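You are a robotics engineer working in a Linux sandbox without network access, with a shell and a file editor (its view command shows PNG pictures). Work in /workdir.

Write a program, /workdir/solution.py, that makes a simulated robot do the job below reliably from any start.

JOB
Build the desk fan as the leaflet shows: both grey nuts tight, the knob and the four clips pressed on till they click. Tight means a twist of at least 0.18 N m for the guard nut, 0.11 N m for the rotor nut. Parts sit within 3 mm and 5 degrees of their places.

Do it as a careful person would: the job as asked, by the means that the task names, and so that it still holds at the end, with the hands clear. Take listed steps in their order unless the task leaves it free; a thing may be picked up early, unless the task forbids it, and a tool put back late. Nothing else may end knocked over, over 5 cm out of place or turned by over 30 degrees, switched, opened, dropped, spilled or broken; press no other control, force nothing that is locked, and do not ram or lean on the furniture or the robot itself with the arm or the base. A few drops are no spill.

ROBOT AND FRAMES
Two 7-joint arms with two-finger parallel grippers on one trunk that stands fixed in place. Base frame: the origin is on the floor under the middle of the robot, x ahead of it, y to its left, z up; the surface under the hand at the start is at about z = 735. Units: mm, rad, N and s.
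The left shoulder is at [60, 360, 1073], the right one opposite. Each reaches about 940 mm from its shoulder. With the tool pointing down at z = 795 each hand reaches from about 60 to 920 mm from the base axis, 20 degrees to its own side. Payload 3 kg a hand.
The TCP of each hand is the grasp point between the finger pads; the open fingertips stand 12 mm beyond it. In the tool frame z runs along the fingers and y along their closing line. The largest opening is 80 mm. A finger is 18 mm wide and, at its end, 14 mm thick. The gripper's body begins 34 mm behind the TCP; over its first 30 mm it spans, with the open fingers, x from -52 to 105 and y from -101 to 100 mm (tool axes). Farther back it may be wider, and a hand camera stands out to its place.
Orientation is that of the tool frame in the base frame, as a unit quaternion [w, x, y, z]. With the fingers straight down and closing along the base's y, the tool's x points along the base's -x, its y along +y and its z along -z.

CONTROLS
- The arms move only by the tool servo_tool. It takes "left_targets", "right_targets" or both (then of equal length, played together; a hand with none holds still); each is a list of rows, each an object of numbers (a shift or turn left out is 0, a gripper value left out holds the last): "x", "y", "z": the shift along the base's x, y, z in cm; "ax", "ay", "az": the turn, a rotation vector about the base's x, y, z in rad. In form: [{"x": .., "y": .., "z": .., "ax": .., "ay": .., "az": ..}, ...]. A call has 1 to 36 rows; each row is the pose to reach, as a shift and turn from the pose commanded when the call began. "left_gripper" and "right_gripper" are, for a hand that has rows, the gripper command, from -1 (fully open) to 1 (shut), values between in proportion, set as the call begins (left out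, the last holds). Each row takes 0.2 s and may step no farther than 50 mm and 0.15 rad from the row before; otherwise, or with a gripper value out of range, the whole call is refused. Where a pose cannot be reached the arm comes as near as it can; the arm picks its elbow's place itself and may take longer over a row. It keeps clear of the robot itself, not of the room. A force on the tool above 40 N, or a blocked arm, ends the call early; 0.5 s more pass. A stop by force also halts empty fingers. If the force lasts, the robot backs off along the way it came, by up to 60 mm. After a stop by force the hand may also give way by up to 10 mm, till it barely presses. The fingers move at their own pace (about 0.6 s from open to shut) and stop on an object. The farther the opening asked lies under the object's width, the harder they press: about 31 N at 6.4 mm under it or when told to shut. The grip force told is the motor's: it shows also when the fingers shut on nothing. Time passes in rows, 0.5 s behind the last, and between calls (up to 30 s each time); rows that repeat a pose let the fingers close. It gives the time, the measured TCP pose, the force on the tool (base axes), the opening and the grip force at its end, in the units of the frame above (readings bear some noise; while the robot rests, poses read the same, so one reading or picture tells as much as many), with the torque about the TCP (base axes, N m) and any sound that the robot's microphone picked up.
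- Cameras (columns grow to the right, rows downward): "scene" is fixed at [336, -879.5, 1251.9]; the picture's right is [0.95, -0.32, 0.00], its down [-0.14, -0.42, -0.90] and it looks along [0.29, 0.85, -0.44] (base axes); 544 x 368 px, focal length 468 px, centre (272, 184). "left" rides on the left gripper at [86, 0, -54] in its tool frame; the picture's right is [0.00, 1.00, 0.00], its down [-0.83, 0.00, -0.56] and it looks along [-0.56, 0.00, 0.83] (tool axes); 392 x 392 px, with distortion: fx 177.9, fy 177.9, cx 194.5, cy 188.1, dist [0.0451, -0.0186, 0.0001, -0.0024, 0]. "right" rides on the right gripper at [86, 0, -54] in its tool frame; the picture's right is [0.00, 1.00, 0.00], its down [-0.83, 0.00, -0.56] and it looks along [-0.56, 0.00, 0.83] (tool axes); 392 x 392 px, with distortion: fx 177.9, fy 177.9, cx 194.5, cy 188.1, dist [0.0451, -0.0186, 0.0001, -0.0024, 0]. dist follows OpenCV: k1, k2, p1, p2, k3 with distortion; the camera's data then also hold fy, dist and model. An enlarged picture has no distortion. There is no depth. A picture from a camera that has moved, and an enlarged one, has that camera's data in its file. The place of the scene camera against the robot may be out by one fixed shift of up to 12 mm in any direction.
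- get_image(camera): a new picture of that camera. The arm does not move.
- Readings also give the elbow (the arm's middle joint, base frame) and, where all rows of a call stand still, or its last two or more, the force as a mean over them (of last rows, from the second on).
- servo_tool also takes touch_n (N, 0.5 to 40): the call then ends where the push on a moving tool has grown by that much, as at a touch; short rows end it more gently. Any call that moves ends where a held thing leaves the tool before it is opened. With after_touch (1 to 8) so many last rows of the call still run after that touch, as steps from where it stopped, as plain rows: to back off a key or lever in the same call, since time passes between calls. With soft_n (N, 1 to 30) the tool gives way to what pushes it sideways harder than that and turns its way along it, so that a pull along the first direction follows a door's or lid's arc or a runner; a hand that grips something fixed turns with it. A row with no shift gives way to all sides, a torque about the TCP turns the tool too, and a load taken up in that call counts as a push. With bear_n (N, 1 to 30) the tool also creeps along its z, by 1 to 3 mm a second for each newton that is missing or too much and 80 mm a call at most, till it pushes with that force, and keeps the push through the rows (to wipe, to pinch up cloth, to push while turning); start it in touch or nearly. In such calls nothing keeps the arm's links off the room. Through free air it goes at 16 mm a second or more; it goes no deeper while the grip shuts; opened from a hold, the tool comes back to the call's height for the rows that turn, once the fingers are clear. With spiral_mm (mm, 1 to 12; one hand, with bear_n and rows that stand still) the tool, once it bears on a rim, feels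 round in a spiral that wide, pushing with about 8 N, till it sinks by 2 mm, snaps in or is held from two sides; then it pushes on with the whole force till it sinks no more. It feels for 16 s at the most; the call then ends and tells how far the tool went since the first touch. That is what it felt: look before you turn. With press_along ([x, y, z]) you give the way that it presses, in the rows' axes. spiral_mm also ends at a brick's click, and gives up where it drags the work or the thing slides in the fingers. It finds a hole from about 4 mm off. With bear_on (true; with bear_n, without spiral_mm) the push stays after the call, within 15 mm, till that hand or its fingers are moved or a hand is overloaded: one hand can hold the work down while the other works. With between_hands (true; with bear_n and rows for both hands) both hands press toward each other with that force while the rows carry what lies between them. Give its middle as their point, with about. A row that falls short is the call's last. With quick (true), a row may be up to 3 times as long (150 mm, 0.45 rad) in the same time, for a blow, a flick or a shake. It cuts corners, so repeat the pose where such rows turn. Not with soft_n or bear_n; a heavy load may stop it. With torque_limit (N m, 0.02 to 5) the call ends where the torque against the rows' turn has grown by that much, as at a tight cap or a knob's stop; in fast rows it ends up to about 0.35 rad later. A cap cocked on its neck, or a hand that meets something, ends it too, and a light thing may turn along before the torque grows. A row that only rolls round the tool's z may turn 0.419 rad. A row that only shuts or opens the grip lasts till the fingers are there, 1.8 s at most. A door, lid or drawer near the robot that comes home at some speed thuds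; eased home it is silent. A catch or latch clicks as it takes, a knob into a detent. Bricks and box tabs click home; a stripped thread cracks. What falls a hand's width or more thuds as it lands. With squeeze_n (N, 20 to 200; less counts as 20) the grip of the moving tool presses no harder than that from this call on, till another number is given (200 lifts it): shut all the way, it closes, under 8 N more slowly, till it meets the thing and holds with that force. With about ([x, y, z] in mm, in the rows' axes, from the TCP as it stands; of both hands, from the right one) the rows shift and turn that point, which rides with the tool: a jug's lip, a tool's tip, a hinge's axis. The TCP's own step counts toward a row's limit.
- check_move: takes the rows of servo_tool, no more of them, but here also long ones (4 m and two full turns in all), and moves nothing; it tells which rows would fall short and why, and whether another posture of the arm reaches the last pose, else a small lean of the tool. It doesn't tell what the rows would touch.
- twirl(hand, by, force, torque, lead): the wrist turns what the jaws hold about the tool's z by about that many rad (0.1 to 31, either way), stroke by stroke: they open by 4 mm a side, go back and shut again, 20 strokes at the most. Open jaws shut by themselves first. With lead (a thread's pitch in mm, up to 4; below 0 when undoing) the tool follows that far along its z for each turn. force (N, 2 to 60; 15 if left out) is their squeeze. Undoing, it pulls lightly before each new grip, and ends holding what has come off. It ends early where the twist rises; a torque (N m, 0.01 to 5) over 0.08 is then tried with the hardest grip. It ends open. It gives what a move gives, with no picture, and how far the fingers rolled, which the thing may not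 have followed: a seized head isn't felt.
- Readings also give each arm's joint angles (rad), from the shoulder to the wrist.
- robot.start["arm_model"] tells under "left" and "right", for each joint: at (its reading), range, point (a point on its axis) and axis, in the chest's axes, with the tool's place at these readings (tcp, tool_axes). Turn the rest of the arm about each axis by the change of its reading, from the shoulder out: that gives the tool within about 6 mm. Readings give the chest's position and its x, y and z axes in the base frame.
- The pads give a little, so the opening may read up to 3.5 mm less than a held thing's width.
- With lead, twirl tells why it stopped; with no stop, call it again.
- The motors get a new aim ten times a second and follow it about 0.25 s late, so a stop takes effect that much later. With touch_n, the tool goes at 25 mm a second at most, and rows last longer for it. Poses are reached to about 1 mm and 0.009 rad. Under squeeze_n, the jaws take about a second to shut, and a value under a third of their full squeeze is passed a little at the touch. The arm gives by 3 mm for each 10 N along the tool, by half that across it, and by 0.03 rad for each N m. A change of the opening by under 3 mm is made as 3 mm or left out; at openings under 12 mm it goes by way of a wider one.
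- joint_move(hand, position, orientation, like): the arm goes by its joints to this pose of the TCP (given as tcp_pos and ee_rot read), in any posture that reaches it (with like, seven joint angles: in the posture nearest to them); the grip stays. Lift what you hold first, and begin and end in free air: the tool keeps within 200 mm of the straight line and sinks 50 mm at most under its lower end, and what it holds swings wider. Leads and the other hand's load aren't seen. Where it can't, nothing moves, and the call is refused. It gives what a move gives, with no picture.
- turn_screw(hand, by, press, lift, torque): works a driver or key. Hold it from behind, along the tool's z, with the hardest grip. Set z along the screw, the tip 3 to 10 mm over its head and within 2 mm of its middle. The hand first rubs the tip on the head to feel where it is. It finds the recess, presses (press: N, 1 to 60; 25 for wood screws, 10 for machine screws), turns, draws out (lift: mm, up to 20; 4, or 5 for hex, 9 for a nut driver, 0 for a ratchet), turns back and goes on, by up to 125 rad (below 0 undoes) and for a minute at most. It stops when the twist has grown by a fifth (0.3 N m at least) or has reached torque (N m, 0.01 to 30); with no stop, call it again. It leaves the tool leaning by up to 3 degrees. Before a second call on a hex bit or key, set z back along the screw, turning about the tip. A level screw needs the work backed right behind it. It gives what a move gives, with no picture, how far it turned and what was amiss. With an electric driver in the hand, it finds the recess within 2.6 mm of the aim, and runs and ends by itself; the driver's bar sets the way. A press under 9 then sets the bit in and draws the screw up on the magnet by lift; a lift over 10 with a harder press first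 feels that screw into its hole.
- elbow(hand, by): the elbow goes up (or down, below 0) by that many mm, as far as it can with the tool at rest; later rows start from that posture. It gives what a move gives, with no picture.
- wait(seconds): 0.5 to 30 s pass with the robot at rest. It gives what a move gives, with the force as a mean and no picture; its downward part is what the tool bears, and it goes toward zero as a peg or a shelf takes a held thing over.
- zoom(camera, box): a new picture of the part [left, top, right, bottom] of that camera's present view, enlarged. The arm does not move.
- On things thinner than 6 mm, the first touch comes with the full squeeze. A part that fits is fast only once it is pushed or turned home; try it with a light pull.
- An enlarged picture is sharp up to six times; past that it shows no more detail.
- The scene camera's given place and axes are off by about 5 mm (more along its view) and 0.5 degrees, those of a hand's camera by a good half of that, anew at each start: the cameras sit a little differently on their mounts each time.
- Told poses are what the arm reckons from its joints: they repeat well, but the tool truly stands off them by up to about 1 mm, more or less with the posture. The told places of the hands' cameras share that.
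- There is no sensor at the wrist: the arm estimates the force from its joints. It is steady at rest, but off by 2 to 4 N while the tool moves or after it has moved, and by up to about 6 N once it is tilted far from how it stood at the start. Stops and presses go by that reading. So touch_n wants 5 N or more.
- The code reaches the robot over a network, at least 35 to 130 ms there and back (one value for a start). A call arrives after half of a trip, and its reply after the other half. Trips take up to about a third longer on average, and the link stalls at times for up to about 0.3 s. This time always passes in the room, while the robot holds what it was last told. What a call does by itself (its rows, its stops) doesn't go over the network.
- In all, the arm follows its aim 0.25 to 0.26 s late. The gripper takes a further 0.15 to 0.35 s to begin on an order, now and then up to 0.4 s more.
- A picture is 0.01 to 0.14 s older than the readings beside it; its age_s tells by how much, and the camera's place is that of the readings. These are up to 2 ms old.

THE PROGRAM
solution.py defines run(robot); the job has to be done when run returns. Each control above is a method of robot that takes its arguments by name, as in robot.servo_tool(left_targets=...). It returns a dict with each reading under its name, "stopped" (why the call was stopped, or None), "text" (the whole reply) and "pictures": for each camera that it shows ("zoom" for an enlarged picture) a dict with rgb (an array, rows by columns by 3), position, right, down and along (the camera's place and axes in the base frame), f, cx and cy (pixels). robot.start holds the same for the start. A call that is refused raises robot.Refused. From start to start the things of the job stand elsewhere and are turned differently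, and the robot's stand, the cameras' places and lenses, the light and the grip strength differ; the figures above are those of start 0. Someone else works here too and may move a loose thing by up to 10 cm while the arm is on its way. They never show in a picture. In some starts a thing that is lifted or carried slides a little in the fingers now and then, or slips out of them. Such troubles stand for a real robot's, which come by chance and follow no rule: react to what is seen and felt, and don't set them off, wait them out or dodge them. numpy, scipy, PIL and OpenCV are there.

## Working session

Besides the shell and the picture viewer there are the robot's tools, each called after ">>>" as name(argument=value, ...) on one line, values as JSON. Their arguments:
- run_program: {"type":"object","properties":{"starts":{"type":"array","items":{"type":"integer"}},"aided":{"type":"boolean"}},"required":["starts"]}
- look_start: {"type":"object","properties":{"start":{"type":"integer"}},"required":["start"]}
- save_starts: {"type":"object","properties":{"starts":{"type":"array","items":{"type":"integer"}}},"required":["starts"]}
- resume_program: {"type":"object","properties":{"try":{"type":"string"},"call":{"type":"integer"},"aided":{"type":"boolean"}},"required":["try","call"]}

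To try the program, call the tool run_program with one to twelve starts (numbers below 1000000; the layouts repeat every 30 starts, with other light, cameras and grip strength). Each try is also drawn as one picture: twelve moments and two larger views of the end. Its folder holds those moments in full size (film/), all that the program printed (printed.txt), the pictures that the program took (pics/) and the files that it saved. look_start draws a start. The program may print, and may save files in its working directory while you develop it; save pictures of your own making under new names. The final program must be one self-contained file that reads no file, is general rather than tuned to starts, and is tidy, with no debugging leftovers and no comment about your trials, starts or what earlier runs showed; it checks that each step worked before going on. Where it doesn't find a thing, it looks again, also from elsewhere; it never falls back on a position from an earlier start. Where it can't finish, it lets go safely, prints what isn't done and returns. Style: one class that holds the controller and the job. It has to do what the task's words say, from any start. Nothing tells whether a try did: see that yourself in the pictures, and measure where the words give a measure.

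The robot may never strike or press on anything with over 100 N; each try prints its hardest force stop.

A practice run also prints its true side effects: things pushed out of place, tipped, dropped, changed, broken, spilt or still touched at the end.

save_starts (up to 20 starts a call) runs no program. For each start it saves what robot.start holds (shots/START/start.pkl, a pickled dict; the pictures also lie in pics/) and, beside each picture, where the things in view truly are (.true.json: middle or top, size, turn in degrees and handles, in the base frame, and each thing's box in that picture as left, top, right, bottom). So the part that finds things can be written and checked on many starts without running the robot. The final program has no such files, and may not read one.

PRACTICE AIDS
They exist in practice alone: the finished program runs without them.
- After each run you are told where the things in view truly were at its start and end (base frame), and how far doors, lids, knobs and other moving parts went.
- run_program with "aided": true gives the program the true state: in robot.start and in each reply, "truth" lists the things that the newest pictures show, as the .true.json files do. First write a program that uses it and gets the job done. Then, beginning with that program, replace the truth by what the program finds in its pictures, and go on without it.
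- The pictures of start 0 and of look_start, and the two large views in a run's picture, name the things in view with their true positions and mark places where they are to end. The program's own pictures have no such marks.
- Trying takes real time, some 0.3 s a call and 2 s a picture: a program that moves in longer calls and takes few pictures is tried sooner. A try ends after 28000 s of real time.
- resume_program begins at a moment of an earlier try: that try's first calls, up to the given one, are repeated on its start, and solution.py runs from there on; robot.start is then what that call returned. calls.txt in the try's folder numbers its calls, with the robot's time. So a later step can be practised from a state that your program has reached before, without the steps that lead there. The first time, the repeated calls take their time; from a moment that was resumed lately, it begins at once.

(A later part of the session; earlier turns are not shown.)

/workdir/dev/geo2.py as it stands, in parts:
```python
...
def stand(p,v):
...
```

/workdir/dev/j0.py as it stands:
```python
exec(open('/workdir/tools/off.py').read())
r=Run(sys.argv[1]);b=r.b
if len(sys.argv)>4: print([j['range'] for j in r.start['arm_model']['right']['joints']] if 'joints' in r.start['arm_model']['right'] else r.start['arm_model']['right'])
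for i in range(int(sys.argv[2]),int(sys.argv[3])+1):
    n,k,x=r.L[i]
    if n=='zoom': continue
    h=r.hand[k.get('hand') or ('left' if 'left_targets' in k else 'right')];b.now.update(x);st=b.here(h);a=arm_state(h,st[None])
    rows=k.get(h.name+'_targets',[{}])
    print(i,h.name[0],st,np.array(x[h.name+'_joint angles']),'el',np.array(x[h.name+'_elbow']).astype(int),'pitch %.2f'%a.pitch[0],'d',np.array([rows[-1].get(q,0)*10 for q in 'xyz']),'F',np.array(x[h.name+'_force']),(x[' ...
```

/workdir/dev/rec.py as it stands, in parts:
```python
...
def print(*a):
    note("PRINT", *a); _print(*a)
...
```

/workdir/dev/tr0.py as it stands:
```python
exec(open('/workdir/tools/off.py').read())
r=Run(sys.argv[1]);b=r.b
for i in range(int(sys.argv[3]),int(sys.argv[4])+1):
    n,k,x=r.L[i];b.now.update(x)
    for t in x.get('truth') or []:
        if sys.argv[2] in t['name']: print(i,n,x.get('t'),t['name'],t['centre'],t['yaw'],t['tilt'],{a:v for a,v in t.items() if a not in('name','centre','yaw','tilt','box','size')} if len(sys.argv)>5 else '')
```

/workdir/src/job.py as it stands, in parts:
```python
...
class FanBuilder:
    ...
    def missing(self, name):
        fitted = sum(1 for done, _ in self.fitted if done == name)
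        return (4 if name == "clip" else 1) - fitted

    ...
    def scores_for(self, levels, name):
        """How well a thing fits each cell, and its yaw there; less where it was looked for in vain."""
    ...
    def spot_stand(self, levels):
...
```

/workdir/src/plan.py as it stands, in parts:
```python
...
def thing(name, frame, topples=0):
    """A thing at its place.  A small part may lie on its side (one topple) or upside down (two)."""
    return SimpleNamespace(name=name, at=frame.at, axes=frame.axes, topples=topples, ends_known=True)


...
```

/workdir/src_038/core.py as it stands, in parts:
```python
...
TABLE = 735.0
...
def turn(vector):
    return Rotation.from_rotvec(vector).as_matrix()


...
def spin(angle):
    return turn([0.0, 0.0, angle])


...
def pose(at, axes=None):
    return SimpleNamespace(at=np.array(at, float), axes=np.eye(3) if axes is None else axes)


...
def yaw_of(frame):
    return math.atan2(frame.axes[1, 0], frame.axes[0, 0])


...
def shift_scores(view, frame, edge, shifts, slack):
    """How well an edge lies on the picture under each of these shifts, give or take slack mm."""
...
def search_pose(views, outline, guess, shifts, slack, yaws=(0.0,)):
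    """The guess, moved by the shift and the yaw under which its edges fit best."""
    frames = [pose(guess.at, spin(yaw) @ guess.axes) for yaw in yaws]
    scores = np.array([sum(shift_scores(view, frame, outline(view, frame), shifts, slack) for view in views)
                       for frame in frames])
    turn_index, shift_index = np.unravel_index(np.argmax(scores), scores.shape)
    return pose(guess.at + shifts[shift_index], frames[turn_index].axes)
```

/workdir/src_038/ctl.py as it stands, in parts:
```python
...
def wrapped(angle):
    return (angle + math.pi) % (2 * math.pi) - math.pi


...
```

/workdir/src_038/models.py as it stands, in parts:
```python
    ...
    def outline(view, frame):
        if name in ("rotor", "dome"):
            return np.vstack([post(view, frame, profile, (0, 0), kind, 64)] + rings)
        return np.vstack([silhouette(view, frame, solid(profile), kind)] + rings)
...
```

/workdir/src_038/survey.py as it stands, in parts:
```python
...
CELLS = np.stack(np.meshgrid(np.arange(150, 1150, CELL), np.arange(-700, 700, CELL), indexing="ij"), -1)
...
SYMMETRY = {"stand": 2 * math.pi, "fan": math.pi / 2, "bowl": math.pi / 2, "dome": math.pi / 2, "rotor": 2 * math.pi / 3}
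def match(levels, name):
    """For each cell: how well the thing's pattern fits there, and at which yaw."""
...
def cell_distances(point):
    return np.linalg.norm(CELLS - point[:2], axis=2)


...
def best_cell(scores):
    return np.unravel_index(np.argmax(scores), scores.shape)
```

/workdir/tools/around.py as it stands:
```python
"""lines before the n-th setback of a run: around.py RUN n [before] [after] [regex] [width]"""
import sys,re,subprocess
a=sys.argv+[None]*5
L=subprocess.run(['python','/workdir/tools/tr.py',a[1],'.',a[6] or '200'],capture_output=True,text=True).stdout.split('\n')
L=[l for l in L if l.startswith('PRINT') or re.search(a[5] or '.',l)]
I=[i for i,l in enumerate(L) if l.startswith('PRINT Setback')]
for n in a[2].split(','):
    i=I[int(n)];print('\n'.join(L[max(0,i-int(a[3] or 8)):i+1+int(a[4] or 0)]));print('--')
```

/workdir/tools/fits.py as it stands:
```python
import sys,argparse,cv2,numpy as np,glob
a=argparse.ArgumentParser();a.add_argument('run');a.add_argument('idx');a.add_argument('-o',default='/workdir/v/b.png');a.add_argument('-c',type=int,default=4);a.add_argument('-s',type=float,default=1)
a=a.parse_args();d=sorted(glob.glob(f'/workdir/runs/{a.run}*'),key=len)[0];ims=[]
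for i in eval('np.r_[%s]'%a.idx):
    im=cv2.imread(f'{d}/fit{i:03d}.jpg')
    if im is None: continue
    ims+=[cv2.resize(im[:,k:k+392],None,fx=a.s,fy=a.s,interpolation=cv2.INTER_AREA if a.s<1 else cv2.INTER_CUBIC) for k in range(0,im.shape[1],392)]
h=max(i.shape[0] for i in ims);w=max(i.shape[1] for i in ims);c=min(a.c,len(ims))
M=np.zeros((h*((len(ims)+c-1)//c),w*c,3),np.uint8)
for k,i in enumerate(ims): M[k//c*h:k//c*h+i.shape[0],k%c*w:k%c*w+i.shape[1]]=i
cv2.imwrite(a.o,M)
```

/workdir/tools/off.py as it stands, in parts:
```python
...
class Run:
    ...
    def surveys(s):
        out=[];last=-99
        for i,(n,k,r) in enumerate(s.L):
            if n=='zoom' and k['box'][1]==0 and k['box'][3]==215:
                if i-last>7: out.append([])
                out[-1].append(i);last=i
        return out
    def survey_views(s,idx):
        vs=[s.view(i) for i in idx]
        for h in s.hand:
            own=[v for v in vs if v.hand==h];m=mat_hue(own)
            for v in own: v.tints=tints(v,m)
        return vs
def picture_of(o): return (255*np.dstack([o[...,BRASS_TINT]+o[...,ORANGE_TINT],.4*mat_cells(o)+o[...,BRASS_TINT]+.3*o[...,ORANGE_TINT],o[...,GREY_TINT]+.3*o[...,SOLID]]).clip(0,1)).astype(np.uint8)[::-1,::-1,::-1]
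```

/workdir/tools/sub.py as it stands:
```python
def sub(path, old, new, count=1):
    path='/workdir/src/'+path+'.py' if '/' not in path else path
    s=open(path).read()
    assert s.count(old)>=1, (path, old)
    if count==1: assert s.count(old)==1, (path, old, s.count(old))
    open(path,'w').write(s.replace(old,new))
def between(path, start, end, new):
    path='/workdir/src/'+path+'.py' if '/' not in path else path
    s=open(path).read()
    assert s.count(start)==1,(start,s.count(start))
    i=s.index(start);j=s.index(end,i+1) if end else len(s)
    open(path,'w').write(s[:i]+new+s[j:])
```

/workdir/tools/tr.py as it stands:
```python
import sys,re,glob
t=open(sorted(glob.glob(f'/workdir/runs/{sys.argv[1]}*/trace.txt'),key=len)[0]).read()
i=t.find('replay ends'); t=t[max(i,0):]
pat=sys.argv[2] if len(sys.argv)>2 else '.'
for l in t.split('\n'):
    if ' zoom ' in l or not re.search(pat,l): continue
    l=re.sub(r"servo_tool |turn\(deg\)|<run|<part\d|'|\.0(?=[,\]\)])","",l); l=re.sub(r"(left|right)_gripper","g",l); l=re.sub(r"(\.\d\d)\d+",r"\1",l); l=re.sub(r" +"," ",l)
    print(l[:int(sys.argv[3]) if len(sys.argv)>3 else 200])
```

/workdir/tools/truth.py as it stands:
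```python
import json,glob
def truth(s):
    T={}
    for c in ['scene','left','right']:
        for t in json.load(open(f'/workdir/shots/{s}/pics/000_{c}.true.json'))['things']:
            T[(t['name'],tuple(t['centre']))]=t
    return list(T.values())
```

```bash
cd /workdir && python tools/around.py 039_start106 1 26 0 . 200 | head -16; python dev/tr0.py 039_start106 "domed" 345 366;  python dev/tr0.py 039_start106 "fan stand" 355 368; python dev/j0.py 039_start106 350 366; python tools/fits.py 039_start106 89,90,91,92 -c 5 -s .7
```

```text
 fit085 measure_fan<measure_pegs at [369.93 3.32 735. ] moved [-0.42 0.04 -0. ] [-0. 0. 0.] support 0.88
c333 t=630.5 r n=7 travel<measure_pegs<fit | [411.5, 3.4, 1065.9] F [-1.4, -0.4, 0.7] M [0.02, -0.1, 0.17] w 45.1 0.1 | 
 fit086 measure_pegs<fit at [370.86 3.24 859.09] moved [-0.08 -0.08 -0.91] [ 0. 0. -0.27] support 0.83
c339 t=636.8 r n=22 {g: -0.67} travel<find<grip | [478.1, -15.2, 930.9] F [0, -0.2, 2] M [-0.09, 0.05, 0.18] w 67.0 0.0 | 
 fit087 measure<find at [545.59 -72.5 734.86] moved [ 0.59 0.5 -0.14] [-0. 0. 0.08] support 0.93
c344 t=639.9 r n=8 travel<find<grip | [545.4, -72.9, 819.9] F [-1.8, 0.2, 0.8] M [-0.06, -0.11, 0.21] w 67.0 0.1 | 
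 fit088 measure<find at [545.2 -72.68 734.62] moved [-0.39 -0.18 -0.38] [ 0. -0. -0.] support 0.78
 fit089 measure<find at [545.51 -72.58 734.8 ] moved [-0.07 -0.08 -0.2 ] [-0. 0. -0.05] support 0.81
c350 t=643.2 r n=9 {touch_n: 12} grip<take<put_on | [546.1, -72.4, 785.3] F [-0.5, -0.3, 2.2] M [0.02, 0.03, 0.29] w 67.0 0.1 | 
c351 t=645.4 r n=6 {g: 1.0} grip<take<put_on | [546.1, -72.4, 785.2] F [-0.3, -0.3, 2.4] M [0.08, 0.04, 0.27] w 44.6 34.1 | 
c352 t=646.6 r n=3 lift<grip<take | [546, -72.4, 810.1] F [-0.8, -0.7, -0.3] M [-0.02, 0.1, 0.11] w 44.6 33.8 | 
 TRUE domed guard [546 -71 783] yaw 8 tilt 0 rel [-0.76 -1.2 27.1 ]
 fit090 see_held<see_held dome at [545.91 -72.11 759.46] moved [-0.34 0.43 -0.15] [ 0.3 -0.15 0.34] support 0.61
 HELD dome [-0.72 -0.14 50.45] model [-0.2 0. 50.3] tilt 0.3
c358 t=650.2 r n=8 bring_near<put_on<fit | [545.9, -72.9, 976.2] F [0.5, 0.1, 0.7] M [-0.09, 0.07, 0.05] w 44.4 33.4 | 
c359 t=652.6 r n=9 travel<offer<put_on | [371.2, 4.5, 994.6] F [1, -0.1, 4.4] M [0.22, 0.1, 0.1] w 44.2 32.9 | 
345 zoom None domed guard [545.0, -72.0, 758.0] 8.0 0 
346 zoom None domed guard [545.0, -72.0, 758.0] 8.0 0 
347 zoom None domed guard [545.0, -72.0, 758.0] 8.0 0 
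348 zoom None domed guard [545.0, -72.0, 758.0] 8.0 0 
349 zoom None domed guard [545.0, -72.0, 758.0] 8.0 0 
350 servo_tool 643.2 domed guard [545.0, -72.0, 758.0] 8.0 0 
351 servo_tool 645.4 domed guard [546.0, -71.0, 759.0] 8.0 0 
352 servo_tool 646.6 domed guard [546.0, -71.0, 783.0] 8.0 0 
353 zoom None domed guard [546.0, -71.0, 783.0] 8.0 0 
354 zoom None domed guard [546.0, -71.0, 783.0] 8.0 0 
355 zoom None domed guard [546.0, -71.0, 783.0] 8.0 0 
356 zoom None domed guard [546.0, -71.0, 783.0] 8.0 0 
357 zoom None domed guard [546.0, -71.0, 783.0] 8.0 0 
358 servo_tool 650.2 domed guard [551.0, -75.0, 950.0] 13.0 22 
359 servo_tool 652.6 domed guard [378.0, 4.0, 969.0] 42.0 22 
360 zoom None domed guard [378.0, 4.0, 969.0] 42.0 22 
361 zoom None domed guard [378.0, 4.0, 969.0] 42.0 22 
362 zoom None domed guard [378.0, 4.0, 969.0] 42.0 22 
363 zoom None domed guard [378.0, 4.0, 969.0] 42.0 22 
364 zoom None domed guard [378.0, 4.0, 969.0] 42.0 22 
365 servo_tool 655.2 domed guard [378.0, 3.0, 997.0] 43.0 23 
366 servo_tool 659.5 domed guard [616.0, -160.0, 777.0] 6.0 10 
355 zoom None fan stand [391.0, 18.0, 826.0] 124.0 0 
356 zoom None fan stand [391.0, 18.0, 826.0] 124.0 0 
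357 zoom None fan stand [391.0, 18.0, 826.0] 124.0 0 
358 servo_tool 650.2 fan stand [391.0, 18.0, 826.0] 124.0 0 
359 servo_tool 652.6 fan stand [344.0, 47.0, 849.0] 133.0 26 
360 zoom None fan stand [344.0, 47.0, 849.0] 133.0 26 
361 zoom None fan stand [344.0, 47.0, 849.0] 134.0 26 
362 zoom None fan stand [344.0, 47.0, 848.0] 134.0 26 
363 zoom None fan stand [344.0, 47.0, 848.0] 134.0 26 
364 zoom None fan stand [344.0, 47.0, 848.0] 134.0 26 
365 servo_tool 655.2 fan stand [355.0, 35.0, 826.0] 111.0 0 
366 servo_tool 659.5 fan stand [355.0, 35.0, 826.0] 111.0 0 
367 servo_tool 661.7 fan stand [355.0, 35.0, 826.0] 111.0 0 
368 servo_tool 663.5 fan stand [355.0, 35.0, 826.0] 111.0 0 
350 r [546.1 -72.4 785.3  -0.    0.    2.5] [ 0.27  0.56  0.25  2.13 -0.28  0.48 -1.76] el [ 283 -278 1298] pitch 0.46 d [  0.11   0.32 -34.9 ] F [-0.5 -0.3  2.2] 
351 r [546.1 -72.4 785.2  -0.    0.    2.5] [ 0.27  0.56  0.25  2.13 -0.28  0.48 -1.76] el [ 283 -278 1298] pitch 0.46 d [0. 0. 0.] F [-0.3 -0.3  2.4] 
352 r [546.   -72.4  810.1   -0.     0.     2.49] [ 0.24  0.51  0.27  2.15 -0.26  0.53 -1.78] el [ 270 -284 1310] pitch 0.51 d [ 0.  0. 25.] F [-0.8 -0.7 -0.3] 
358 r [545.9  -72.9  976.2   -0.     0.     2.49] [ 0.16  0.17  0.39  2.12 -0.09  0.87 -1.9 ] el [ 183 -308 1371] pitch 0.86 d [  0.   0. 165.] F [0.5 0.1 0.7] 
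359 r [371.2    4.5  994.6    0.     0.     2.95] [ 0.31 -0.12  0.55  2.4   0.09  0.85 -2.15] el [  77 -309 1395] pitch 0.85 d [-175.12   76.21   17.25] F [ 1.  -0.1  4.4] 
365 r [ 370.6     4.4  1022.9    -0.01    0.      2.96] [ 0.32 -0.17  0.54  2.36  0.1   0.93 -2.17] el [  64 -314 1396] pitch 0.93 d [ 0.  0. 30.] F [-0.4  0.9  0. ] 
366 r [ 613.5  -158.2   803.1    -0.      0.01    2.35] [ 0.13  0.56  0.21  2.05 -0.22  0.55 -1.85] el [ 292 -312 1297] pitch 0.54 d [ 242.59 -162.38 -219.45] F [ 0.8 -0.8  0.1] 
```

View /workdir/v/b.png

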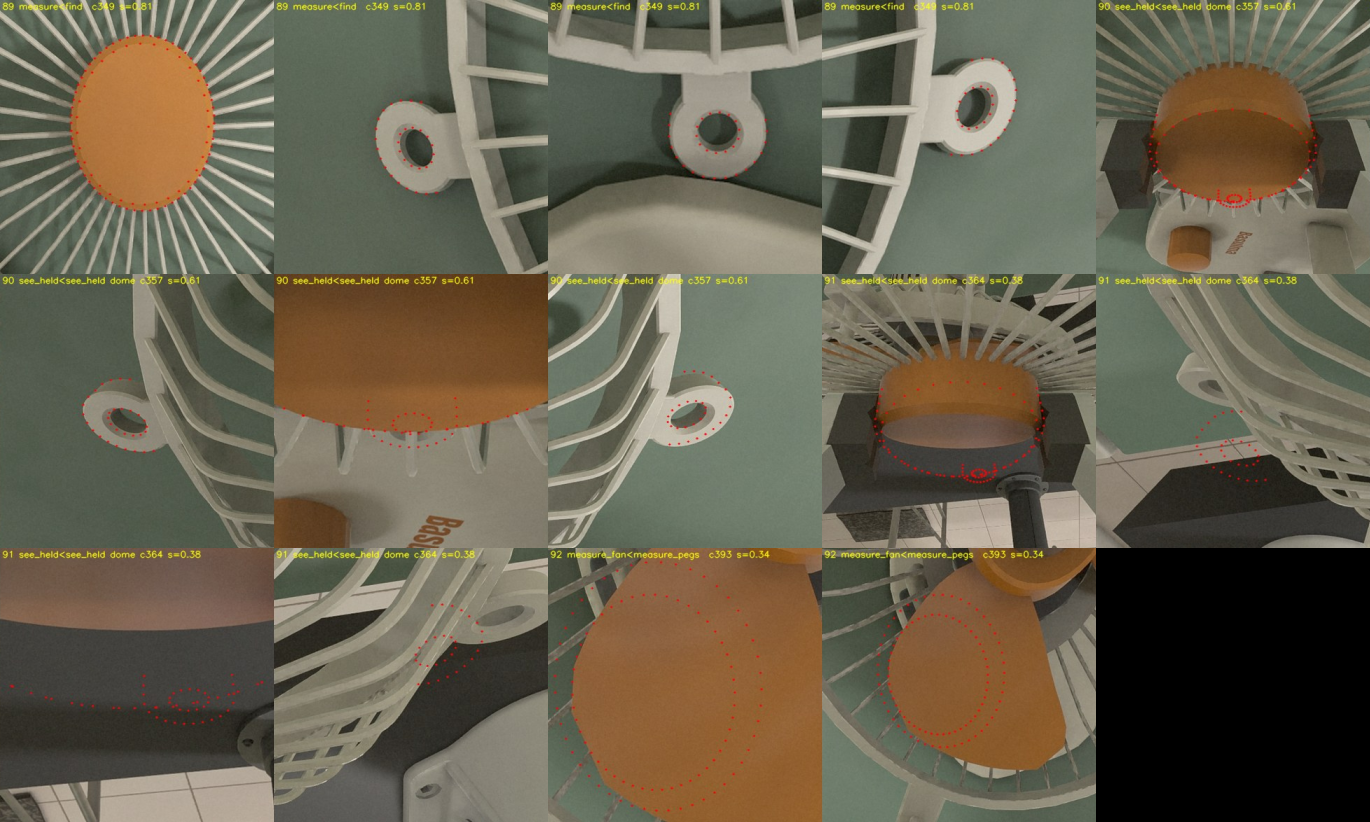

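```bash
cd /workdir && cat > dev/sv3.py <<'E'
exec(open('/workdir/tools/off.py').read())
import os,re
ims=[]
for d in sys.argv[1:]:
    d,*w=d.split(':');r=Run(os.path.basename(d));S=r.surveys()
    for k,idx in enumerate(S):
        if w and str(k) not in w: continue
        T={}
        for n,_,x in r.L[:idx[-1]+1]:
            for t in x.get('truth') or []: T[t['name']]=t
        if T['bowl guard']['centre'][2]<850: continue
        vs=r.survey_views(idx[:12]);lv=functools.lru_cache(None)(functools.partial(overhead,vs))
        sc,y=match(lv,'fan');sh=np.array(T['bowl guard']['centre'][:2]);s='';near=np.where(cell_distances(sh)<8,sc,0).max()
        for j in range(2):
            c=best_cell(sc);s+=' | %.2f d=%.0f'%(sc[c],np.linalg.norm(CELLS[c]-sh));sc[cell_distances(CELLS[c])<25]=0
        print(d,k,sh,'true %.2f'%near,s,flush=True)
        if w: ims+=[picture_of(lv(z))[120:,100:460] for z in(6,155)]
if ims: cv2.imwrite('v/a.png',cv2.resize(np.hstack(ims),None,fx=2,fy=2))
E
python dev/sv3.py 039_start106:2; python dev/sv3.py runs/03[789]_*
```

```text
039_start106 2 [332.  26.] true 0.20  | 0.20 d=1 | 0.17 d=473
runs/037_start11 1 [400.  50.] true 0.57  | 0.57 d=0 | 0.24 d=25
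runs/037_start13 1 [388.  26.] true 0.57  | 0.57 d=1 | 0.23 d=39
runs/037_start17 1 [351. -69.] true 0.40  | 0.40 d=2 | 0.21 d=27
runs/037_start3 1 [420.  -2.] true 0.60  | 0.60 d=0 | 0.23 d=36
runs/037_start5 1 [424.   8.] true 0.58  | 0.58 d=2 | 0.24 d=28
runs/037_start5 2 [424.   9.] true 0.58  | 0.58 d=1 | 0.23 d=29
runs/037_start5 3 [424.   9.] true 0.58  | 0.58 d=1 | 0.24 d=29
runs/037_start5 4 [424.   9.] true 0.58  | 0.58 d=1 | 0.23 d=29
runs/037_start6 1 [420.   0.] true 0.53  | 0.53 d=0 | 0.22 d=25
runs/037_start6 2 [420.  15.] true 0.50  | 0.50 d=0 | 0.23 d=25
runs/037_start6 3 [418.  12.] true 0.50  | 0.50 d=1 | 0.23 d=26
runs/038_start14 1 [421.  -2.] true 0.55  | 0.55 d=1 | 0.22 d=416
runs/038_start14 2 [405.  -1.] true 0.52  | 0.52 d=1 | 0.31 d=34
runs/038_start16 3 [371.   0.] true 0.34  | 0.34 d=3 | 0.24 d=41
runs/038_start22 1 [420.   0.] true 0.58  | 0.58 d=0 | 0.23 d=27
runs/038_start25 1 [393.  76.] true 0.73  | 0.73 d=2 | 0.21 d=442
runs/038_start25 2 [393.  76.] true 0.74  | 0.74 d=2 | 0.21 d=447
runs/038_start25 3 [393.  76.] true 0.74  | 0.74 d=2 | 0.22 d=418
runs/038_start26 1 [423.   3.] true 0.57  | 0.57 d=2 | 0.24 d=23
runs/039_start104 1 [420.   0.] true 0.58  | 0.58 d=0 | 0.22 d=25
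runs/039_start106 2 [332.  26.] true 0.20  | 0.20 d=1 | 0.17 d=473
runs/039_start106 3 [332.  26.] true 0.20  | 0.20 d=1 | 0.17 d=473
runs/039_start106 4 [332.  26.] true 0.20  | 0.20 d=1 | 0.17 d=473
runs/039_start106 5 [332.  26.] true 0.20  | 0.20 d=1 | 0.17 d=463
runs/039_start106 6 [332.  26.] true 0.20  | 0.20 d=1 | 0.17 d=474
runs/039_start107 1 [348. -70.] true 0.47  | 0.47 d=2 | 0.23 d=27
runs/039_start107 2 [349. -68.] true 0.35  | 0.35 d=4 | 0.22 d=26
runs/039_start108 2 [445.  10.] true 0.28  | 0.28 d=4 | 0.23 d=30
runs/039_start108 3 [445.  10.] true 0.27  | 0.27 d=4 | 0.23 d=30
runs/039_start108 4 [445.  10.] true 0.27  | 0.27 d=4 | 0.23 d=30
runs/039_start108 5 [445.  10.] true 0.26  | 0.26 d=4 | 0.22 d=30
runs/039_start108 6 [445.  10.] true 0.26  | 0.26 d=4 | 0.22 d=30
```

View /workdir/v/a.png

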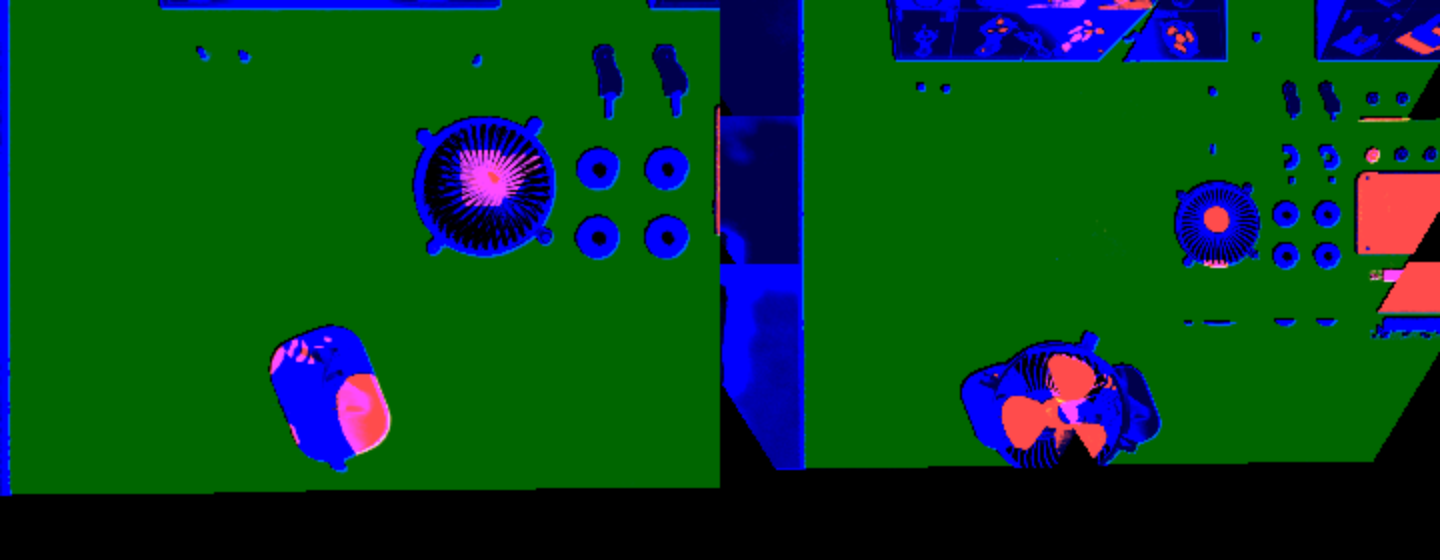

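```bash
cd /workdir && python - <<'E'
exec(open('/workdir/tools/off.py').read())
r=Run('039_start100')
for i in (45,46,47):
    n,k,x=r.L[i];print(i,[round(q['z'],2) for q in k['right_targets']][-9:]);print('\n'.join(l for l in x['text'].split('\n') if not l.startswith(('left','chest'))));print([ (t['centre'],t['tilt']) for t in x['truth'] if 'stand' in t['name']])
E
python dev/tr0.py 039_start108 "fan stand" 42 51; for r in runs/03[789]_*; do grep -m1 "touch_n': 7} set_down<site_stand" $r/trace.txt | sed 's/.*<module> | //' | cut -c1-130; done
```

```text
45 [5.35, 5.35, 5.35, 5.35, 5.35, 3.35, 1.35, -0.65, -0.65]
t: 62.8
right_tcp_pos: [352.0, -213.2, 913.9]
right_ee_rot: [-0.003, 0.47, 0.883, 0.002]
right_force: [-0.3, -0.7, -9.2]
right_moment: [0.11, 0.04, -0.08]
right_width: 7.8
right_grasp_force: 38.8
right_joint angles: [0.002, -0.428, 0.557, 2.929, 0.4, 0.62, 1.164]
right_elbow: [-7.0, -316.9, 1390.0]
right joints allow a turn about the tool's z of: [1.396, -5.76]
[([373.0, -199.0, 845.0], 0)]
46 [-0.3, -0.59, -0.89, -1.18, -1.48, -1.77, -2.07, -2.07]
t: 65.0
right_tcp_pos: [352.4, -212.4, 895.4]
right_ee_rot: [0.0, 0.474, 0.88, 0.0]
right_force: [-0.4, 0.0, -8.3]
right_moment: [0.05, 0.07, 0.16]
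right_width: 7.8
right_grasp_force: 38.9
right_joint angles: [-0.019, -0.354, 0.586, 2.936, 0.386, 0.538, 1.192]
right_elbow: [15.0, -313.1, 1392.8]
right joints allow a turn about the tool's z of: [1.396, -5.934]
stopped in row 8 (right hand): the force on the tool changed by as much as was asked; the commanded pose now lies on the row's line, as far along as the tool got
[([373.0, -199.0, 826.0], 0)]
47 [0.0, 0.0, 0.0, 0.0]
t: 65.8
right_tcp_pos: [353.3, -211.8, 895.1]
right_ee_rot: [0.001, 0.474, 0.88, 0.0]
right_force: [0.1, 0.0, 0.2]
right_mean force: [-1.56, -1.04, -4.92]
right_moment: [0.22, 0.03, -0.11]
right_width: 24.7
right_grasp_force: 0.0
right_joint angles: [-0.021, -0.351, 0.588, 2.934, 0.382, 0.532, 1.194]
right_elbow: [16.9, -313.0, 1392.8]
right joints allow a turn about the tool's z of: [1.396, -5.934]
stops so far: 1, the hardest at 40 N
stopped in row 1 (right hand): the force on the tool passed its limit at 40 N (the readings are from after the stop); the commanded pose is now the measured one
[([374.0, -198.0, 826.0], 0)]
42 servo_tool 53.9 fan stand [516.0, 15.0, 826.0] -103.0 0 
43 servo_tool 56.1 fan stand [516.0, 15.0, 826.0] -103.0 0 
44 servo_tool 57.5 fan stand [515.0, 15.0, 851.0] -103.0 0 
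45 servo_tool 62.4 fan stand [422.0, -7.0, 838.0] -42.0 7 
46 servo_tool 63.7 fan stand [422.0, -7.0, 870.0] -43.0 7 
47 servo_tool 67.8 fan stand [419.0, -20.0, 827.0] -125.0 1 
48 servo_tool 68.9 fan stand [421.0, -21.0, 827.0] -124.0 1 
49 servo_tool 71.1 fan stand [422.0, -22.0, 826.0] -124.0 0 
50 servo_tool 72.2 fan stand [422.0, -22.0, 826.0] -124.0 0 
51 servo_tool 76.5 fan stand [422.0, -22.0, 826.0] -124.0 0 
[399.9, 52.7, 895.2] F [-0.8, 0.3, -8.1] M [-0.08, -0.11, 0.02] w 7.8 40.1 | STOP stopped in row 8 (left hand): touch | 
[395.6, 25.5, 895.1] F [0.6, 0.9, 1.7] M [0.08, -0.23, 0.12] w 7.8 31.1  | 
[420.2, -0.9, 894.8] F [-1.6, 1.3, -3.9] M [-0.08, -0.08, 0.07] w 7.8 28.3  | 
[350.6, -70.0, 894.7] F [0.8, -1.3, -6.1] M [0.06, 0.25, 0.0] w 7.8 34.2 | STOP stopped in row 9 (left hand): touch | 
[412.7, -47.2, 895.0] F [-0.1, -0.5, -6.8] M [0.4, -0.08, 0.0] w 7.8 43.8 | STOP stopped in row 8 (right hand): touch | 
[412.6, -22.8, 895.2] F [0.0, 0.9, -9.4] M [0.2, 0.09, 0.18] w 7.9 33.1 | STOP stopped in row 8 (right hand): touch | 
[420.8, -0.6, 895.0] F [-1.1, -0.1, -8.2] M [-0.13, -0.03, 0.19] w 7.8 43.1 | STOP stopped in row 8 (left hand): touch | 
[419.9, -0.8, 895.8] F [0.9, -2.0, -6.2] M [0.25, 0.12, 0.0] w 7.8 29.0 | STOP stopped in row 9 (right hand): touch | 
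[420.2, -0.6, 895.2] F [1.1, 0.5, -5.0] M [-0.16, 0.32, 0.06] w 7.8 29.6 | STOP stopped in row 8 (left hand): touch | 
[420.2, 0.4, 894.5] F [-1.0, 0.3, -7.3] M [-0.06, 0.04, 0.12] w 7.8 45.1 | STOP stopped in row 8 (right hand): touch | 
[420.2, 0.0, 894.7] F [0.3, -0.1, -8.0] M [0.13, 0.12, 0.05] w 7.9 35.3 | STOP stopped in row 8 (right hand): touch | 
[370.5, -0.0, 894.9] F [1.3, 1.5, -3.7] M [-0.24, 0.11, 0.01] w 7.8 22.7  | 
[370.0, -61.8, 895.4] F [0.0, -0.6, -7.7] M [-0.04, 0.2, 0.01] w 7.7 45.2 | STOP stopped in row 8 (left hand): touch | 
[419.9, -0.5, 895.5] F [-0.4, 0.2, -6.8] M [0.04, 0.1, -0.04] w 7.8 35.2 | STOP stopped in row 8 (right hand): touch | 
[392.6, 75.4, 896.4] F [2.3, 0.7, -8.1] M [-0.02, 0.21, 0.09] w 7.7 34.7 | STOP stopped in row 8 (right hand): touch | 
[420.3, -0.3, 896.0] F [0.9, 1.4, -7.9] M [-0.16, 0.13, -0.12] w 7.8 36.7 | STOP stopped in row 8 (right hand): touch | 
[407.8, -42.8, 895.8] F [0.7, 1.0, -7.3] M [-0.11, 0.27, 0.06] w 8.0 38.1 | STOP stopped in row 9 (right hand): touch | 
[419.4, -0.0, 895.1] F [0.4, 1.2, -1.9] M [0.12, -0.18, 0.1] w 7.8 31.9  | 
[414.9, 5.4, 895.3] F [-0.2, -0.2, -7.7] M [-0.17, 0.14, 0.22] w 7.8 39.7 | STOP stopped in row 8 (right hand): touch | 
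[352.4, -212.4, 895.4] F [-0.4, 0.0, -8.3] M [0.05, 0.07, 0.16] w 7.8 38.9 | STOP stopped in row 8 (right hand): touch | 
[394.2, 50.8, 894.8] F [0.1, -0.4, -8.3] M [-0.07, 0.19, 0.08] w 7.9 38.1 | STOP stopped in row 8 (left hand): touch | 
[419.8, 0.2, 893.8] F [-0.5, 0.8, -6.5] M [-0.06, -0.01, 0.11] w 7.9 33.6 | STOP stopped in row 8 (right hand): touch | 
[395.4, 25.4, 894.5] F [-1.5, -1.4, -0.6] M [0.18, 0.02, -0.15] w 7.8 27.6  | 
[419.8, -0.2, 896.0] F [-2.2, -1.1, -8.9] M [0.05, -0.02, -0.01] w 7.7 32.1 | STOP stopped in row 8 (right hand): touch | 
[420.7, -0.3, 894.9] F [-1.1, -1.4, -8.0] M [0.08, -0.02, 0.06] w 7.8 41.0 | STOP stopped in row 8 (left hand): touch | 
[370.0, -0.1, 895.1] F [-0.1, -0.2, -7.6] M [-0.16, 0.01, -0.06] w 7.7 34.0 | STOP stopped in row 8 (left hand): touch | 
[348.0, -70.7, 895.4] F [0.9, -2.6, -4.4] M [0.15, -0.16, -0.06] w 7.7 35.2  | 
[422.7, 1.9, 916.8] F [1.2, 0.8, -0.7] M [-0.24, -0.07, -0.18] w 7.5 29.8 | STOP stopped in row 2 (right hand): touch | stops so f
[412.8, -47.6, 894.1] F [0.2, 1.4, -4.1] M [0.07, -0.24, 0.27] w 8.0 28.7  | 
[362.3, -55.4, 895.2] F [2.6, 0.7, -7.0] M [-0.22, 0.37, -0.04] w 7.8 29.1 | STOP stopped in row 8 (left hand): touch | 
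[365.7, -40.5, 895.0] F [-0.7, 0.5, -7.9] M [-0.21, 0.07, 0.12] w 7.8 35.7 | STOP stopped in row 8 (right hand): touch | 
```

```bash
cd /workdir && grep "SURVEY" runs/039_start108/trace.txt | cut -c1-130; cat dev/t2.py; cat > v/e3.py <<'E'
exec(open('/workdir/tools/sub.py').read())
between('core','def search_pose(',None,'''def search_pose(views, outline, guess, shifts, slack, yaws=(0.0,), tilts=((0.0, 0.0, 0.0),)):
    """The guess, moved by the shift, the yaw and the tilt under which its edges fit best."""
    frames = [pose(guess.at, turn(tilt) @ guess.axes @ spin(yaw)) for tilt in tilts for yaw in yaws]
    scores = np.array([sum(shift_scores(view, frame, outline(view, frame), shifts, slack) for view in views)
                       for frame in frames])
    turn_index, shift_index = np.unravel_index(np.argmax(scores), scores.shape)
    return pose(guess.at + shifts[shift_index], frames[turn_index].axes)
''')
between('job','    def spot_stand(self, levels):','    def spot_parts','''    def spot_stand(self, levels):
        """Find the stand, or see whether it has moved.  Tells whether it was plain to see."""
        name, least, plain = ("stand", 0.25, 0.5) if self.missing("bowl") else ("fan", 0.12, 0.3)
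        scores, yaws = self.scores_for(levels, name)
        if self.sited:
            scores[cell_distances(self.stand.at) > 150] = 0
        cell = best_cell(scores)
        at, yaw = np.array([*CELLS[cell], TABLE]), yaws[cell]
        moved = scores[cell] > least
        if moved and self.stand:
            change = wrapped((yaw - yaw_of(self.stand)) * 2 * math.pi / SYMMETRY[name]) * SYMMETRY[name] / (2 * math.pi)
            moved, yaw = np.linalg.norm(at - self.stand.at) > 6 or abs(change) > 0.1, yaw_of(self.stand) + change
        if moved:
            self.stand = thing("stand", pose(at, spin(yaw)))
        return scores[cell] > plain

''')
E

```

```text
SURVEY [('stand', 540, 15), ('bowl', 507, 237), ('dome', 612, -202), ('rotor', 775, 317), ('guard nut', 777, 152), ('knob', 800, 7
SURVEY [('stand', 437, -42), ('bowl', 507, 235), ('dome', 612, -202), ('rotor', 775, 317), ('guard nut', 780, 152), ('knob', 800, 
SURVEY [('stand', 426, 2), ('bowl', 795, 367), ('dome', 612, -202), ('rotor', 632, -525), ('guard nut', 780, 152), ('spacer', 770,
SURVEY [('stand', 425, 2), ('bowl', 797, 370), ('dome', 612, -202), ('rotor', 632, -525), ('guard nut', 780, 152), ('spacer', 767,
SURVEY [('stand', 445, -37), ('bowl', 797, 370), ('dome', 612, -202), ('rotor', 632, -525), ('guard nut', 780, 152), ('spacer', 76
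SURVEY [('stand', 445, -37), ('bowl', 795, 367), ('dome', 612, -202), ('rotor', 632, -525), ('guard nut', 780, 152), ('spacer', 76
SURVEY [('stand', 445, -37), ('bowl', 795, 365), ('dome', 612, -202), ('rotor', 632, -525), ('guard nut', 780, 152), ('spacer', 76

# experiment: fetch the farthest small part
def build(self):
    self.attempt(self.prepare)
    def far():
        self.shift_aside(max((i for i in self.loose if i.name in SMALL), key=lambda i: math.hypot(i.at[0] - 60, abs(i.at[1]) - 360)))
    self.attempt(far)
    def again():
        item = self.loose[-1]
        cost, hand, grip = self.plan_grip(item, (0,))
        self.find(hand, item, grip)
    self.attempt(again)
FanBuilder.build = build
TRIES = 3
```

```bash
cd /workdir && ls && wc -l src/*.py && cat mk.sh && cat v/e3.py
```

```text
__pycache__
build.py
dev
mk.sh
pics
runs
shots
solution.py
src
src_033
src_037
src_038
src_old
start0
tools
v
  249 src/core.py
  129 src/ctl.py
  891 src/job.py
  187 src/models.py
  194 src/plan.py
  127 src/survey.py
 1777 total
#!/bin/sh
cd /workdir; python build.py src/core.py src/models.py src/survey.py src/plan.py src/job.py "$@"
exec(open('/workdir/tools/sub.py').read())
between('core','def search_pose(',None,'''def search_pose(views, outline, guess, shifts, slack, yaws=(0.0,), tilts=((0.0, 0.0, 0.0),)):
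    """The guess, moved by the shift, the yaw and the tilt under which its edges fit best."""
    frames = [pose(guess.at, turn(tilt) @ guess.axes @ spin(yaw)) for tilt in tilts for yaw in yaws]
    scores = np.array([sum(shift_scores(view, frame, outline(view, frame), shifts, slack) for view in views)
                       for frame in frames])
    turn_index, shift_index = np.unravel_index(np.argmax(scores), scores.shape)
    return pose(guess.at + shifts[shift_index], frames[turn_index].axes)
''')
between('job','    def spot_stand(self, levels):','    def spot_parts','''    def spot_stand(self, levels):
        """Find the stand, or see whether it has moved.  Tells whether it was plain to see."""
        name, least, plain = ("stand", 0.25, 0.5) if self.missing("bowl") else ("fan", 0.12, 0.3)
        scores, yaws = self.scores_for(levels, name)
        if self.sited:
            scores[cell_distances(self.stand.at) > 150] = 0
        cell = best_cell(scores)
        at, yaw = np.array([*CELLS[cell], TABLE]), yaws[cell]
        moved = scores[cell] > least
        if moved and self.stand:
            change = wrapped((yaw - yaw_of(self.stand)) * 2 * math.pi / SYMMETRY[name]) * SYMMETRY[name] / (2 * math.pi)
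            moved, yaw = np.linalg.norm(at - self.stand.at) > 6 or abs(change) > 0.1, yaw_of(self.stand) + change
        if moved:
            self.stand = thing("stand", pose(at, spin(yaw)))
        return scores[cell] > plain

''')
```

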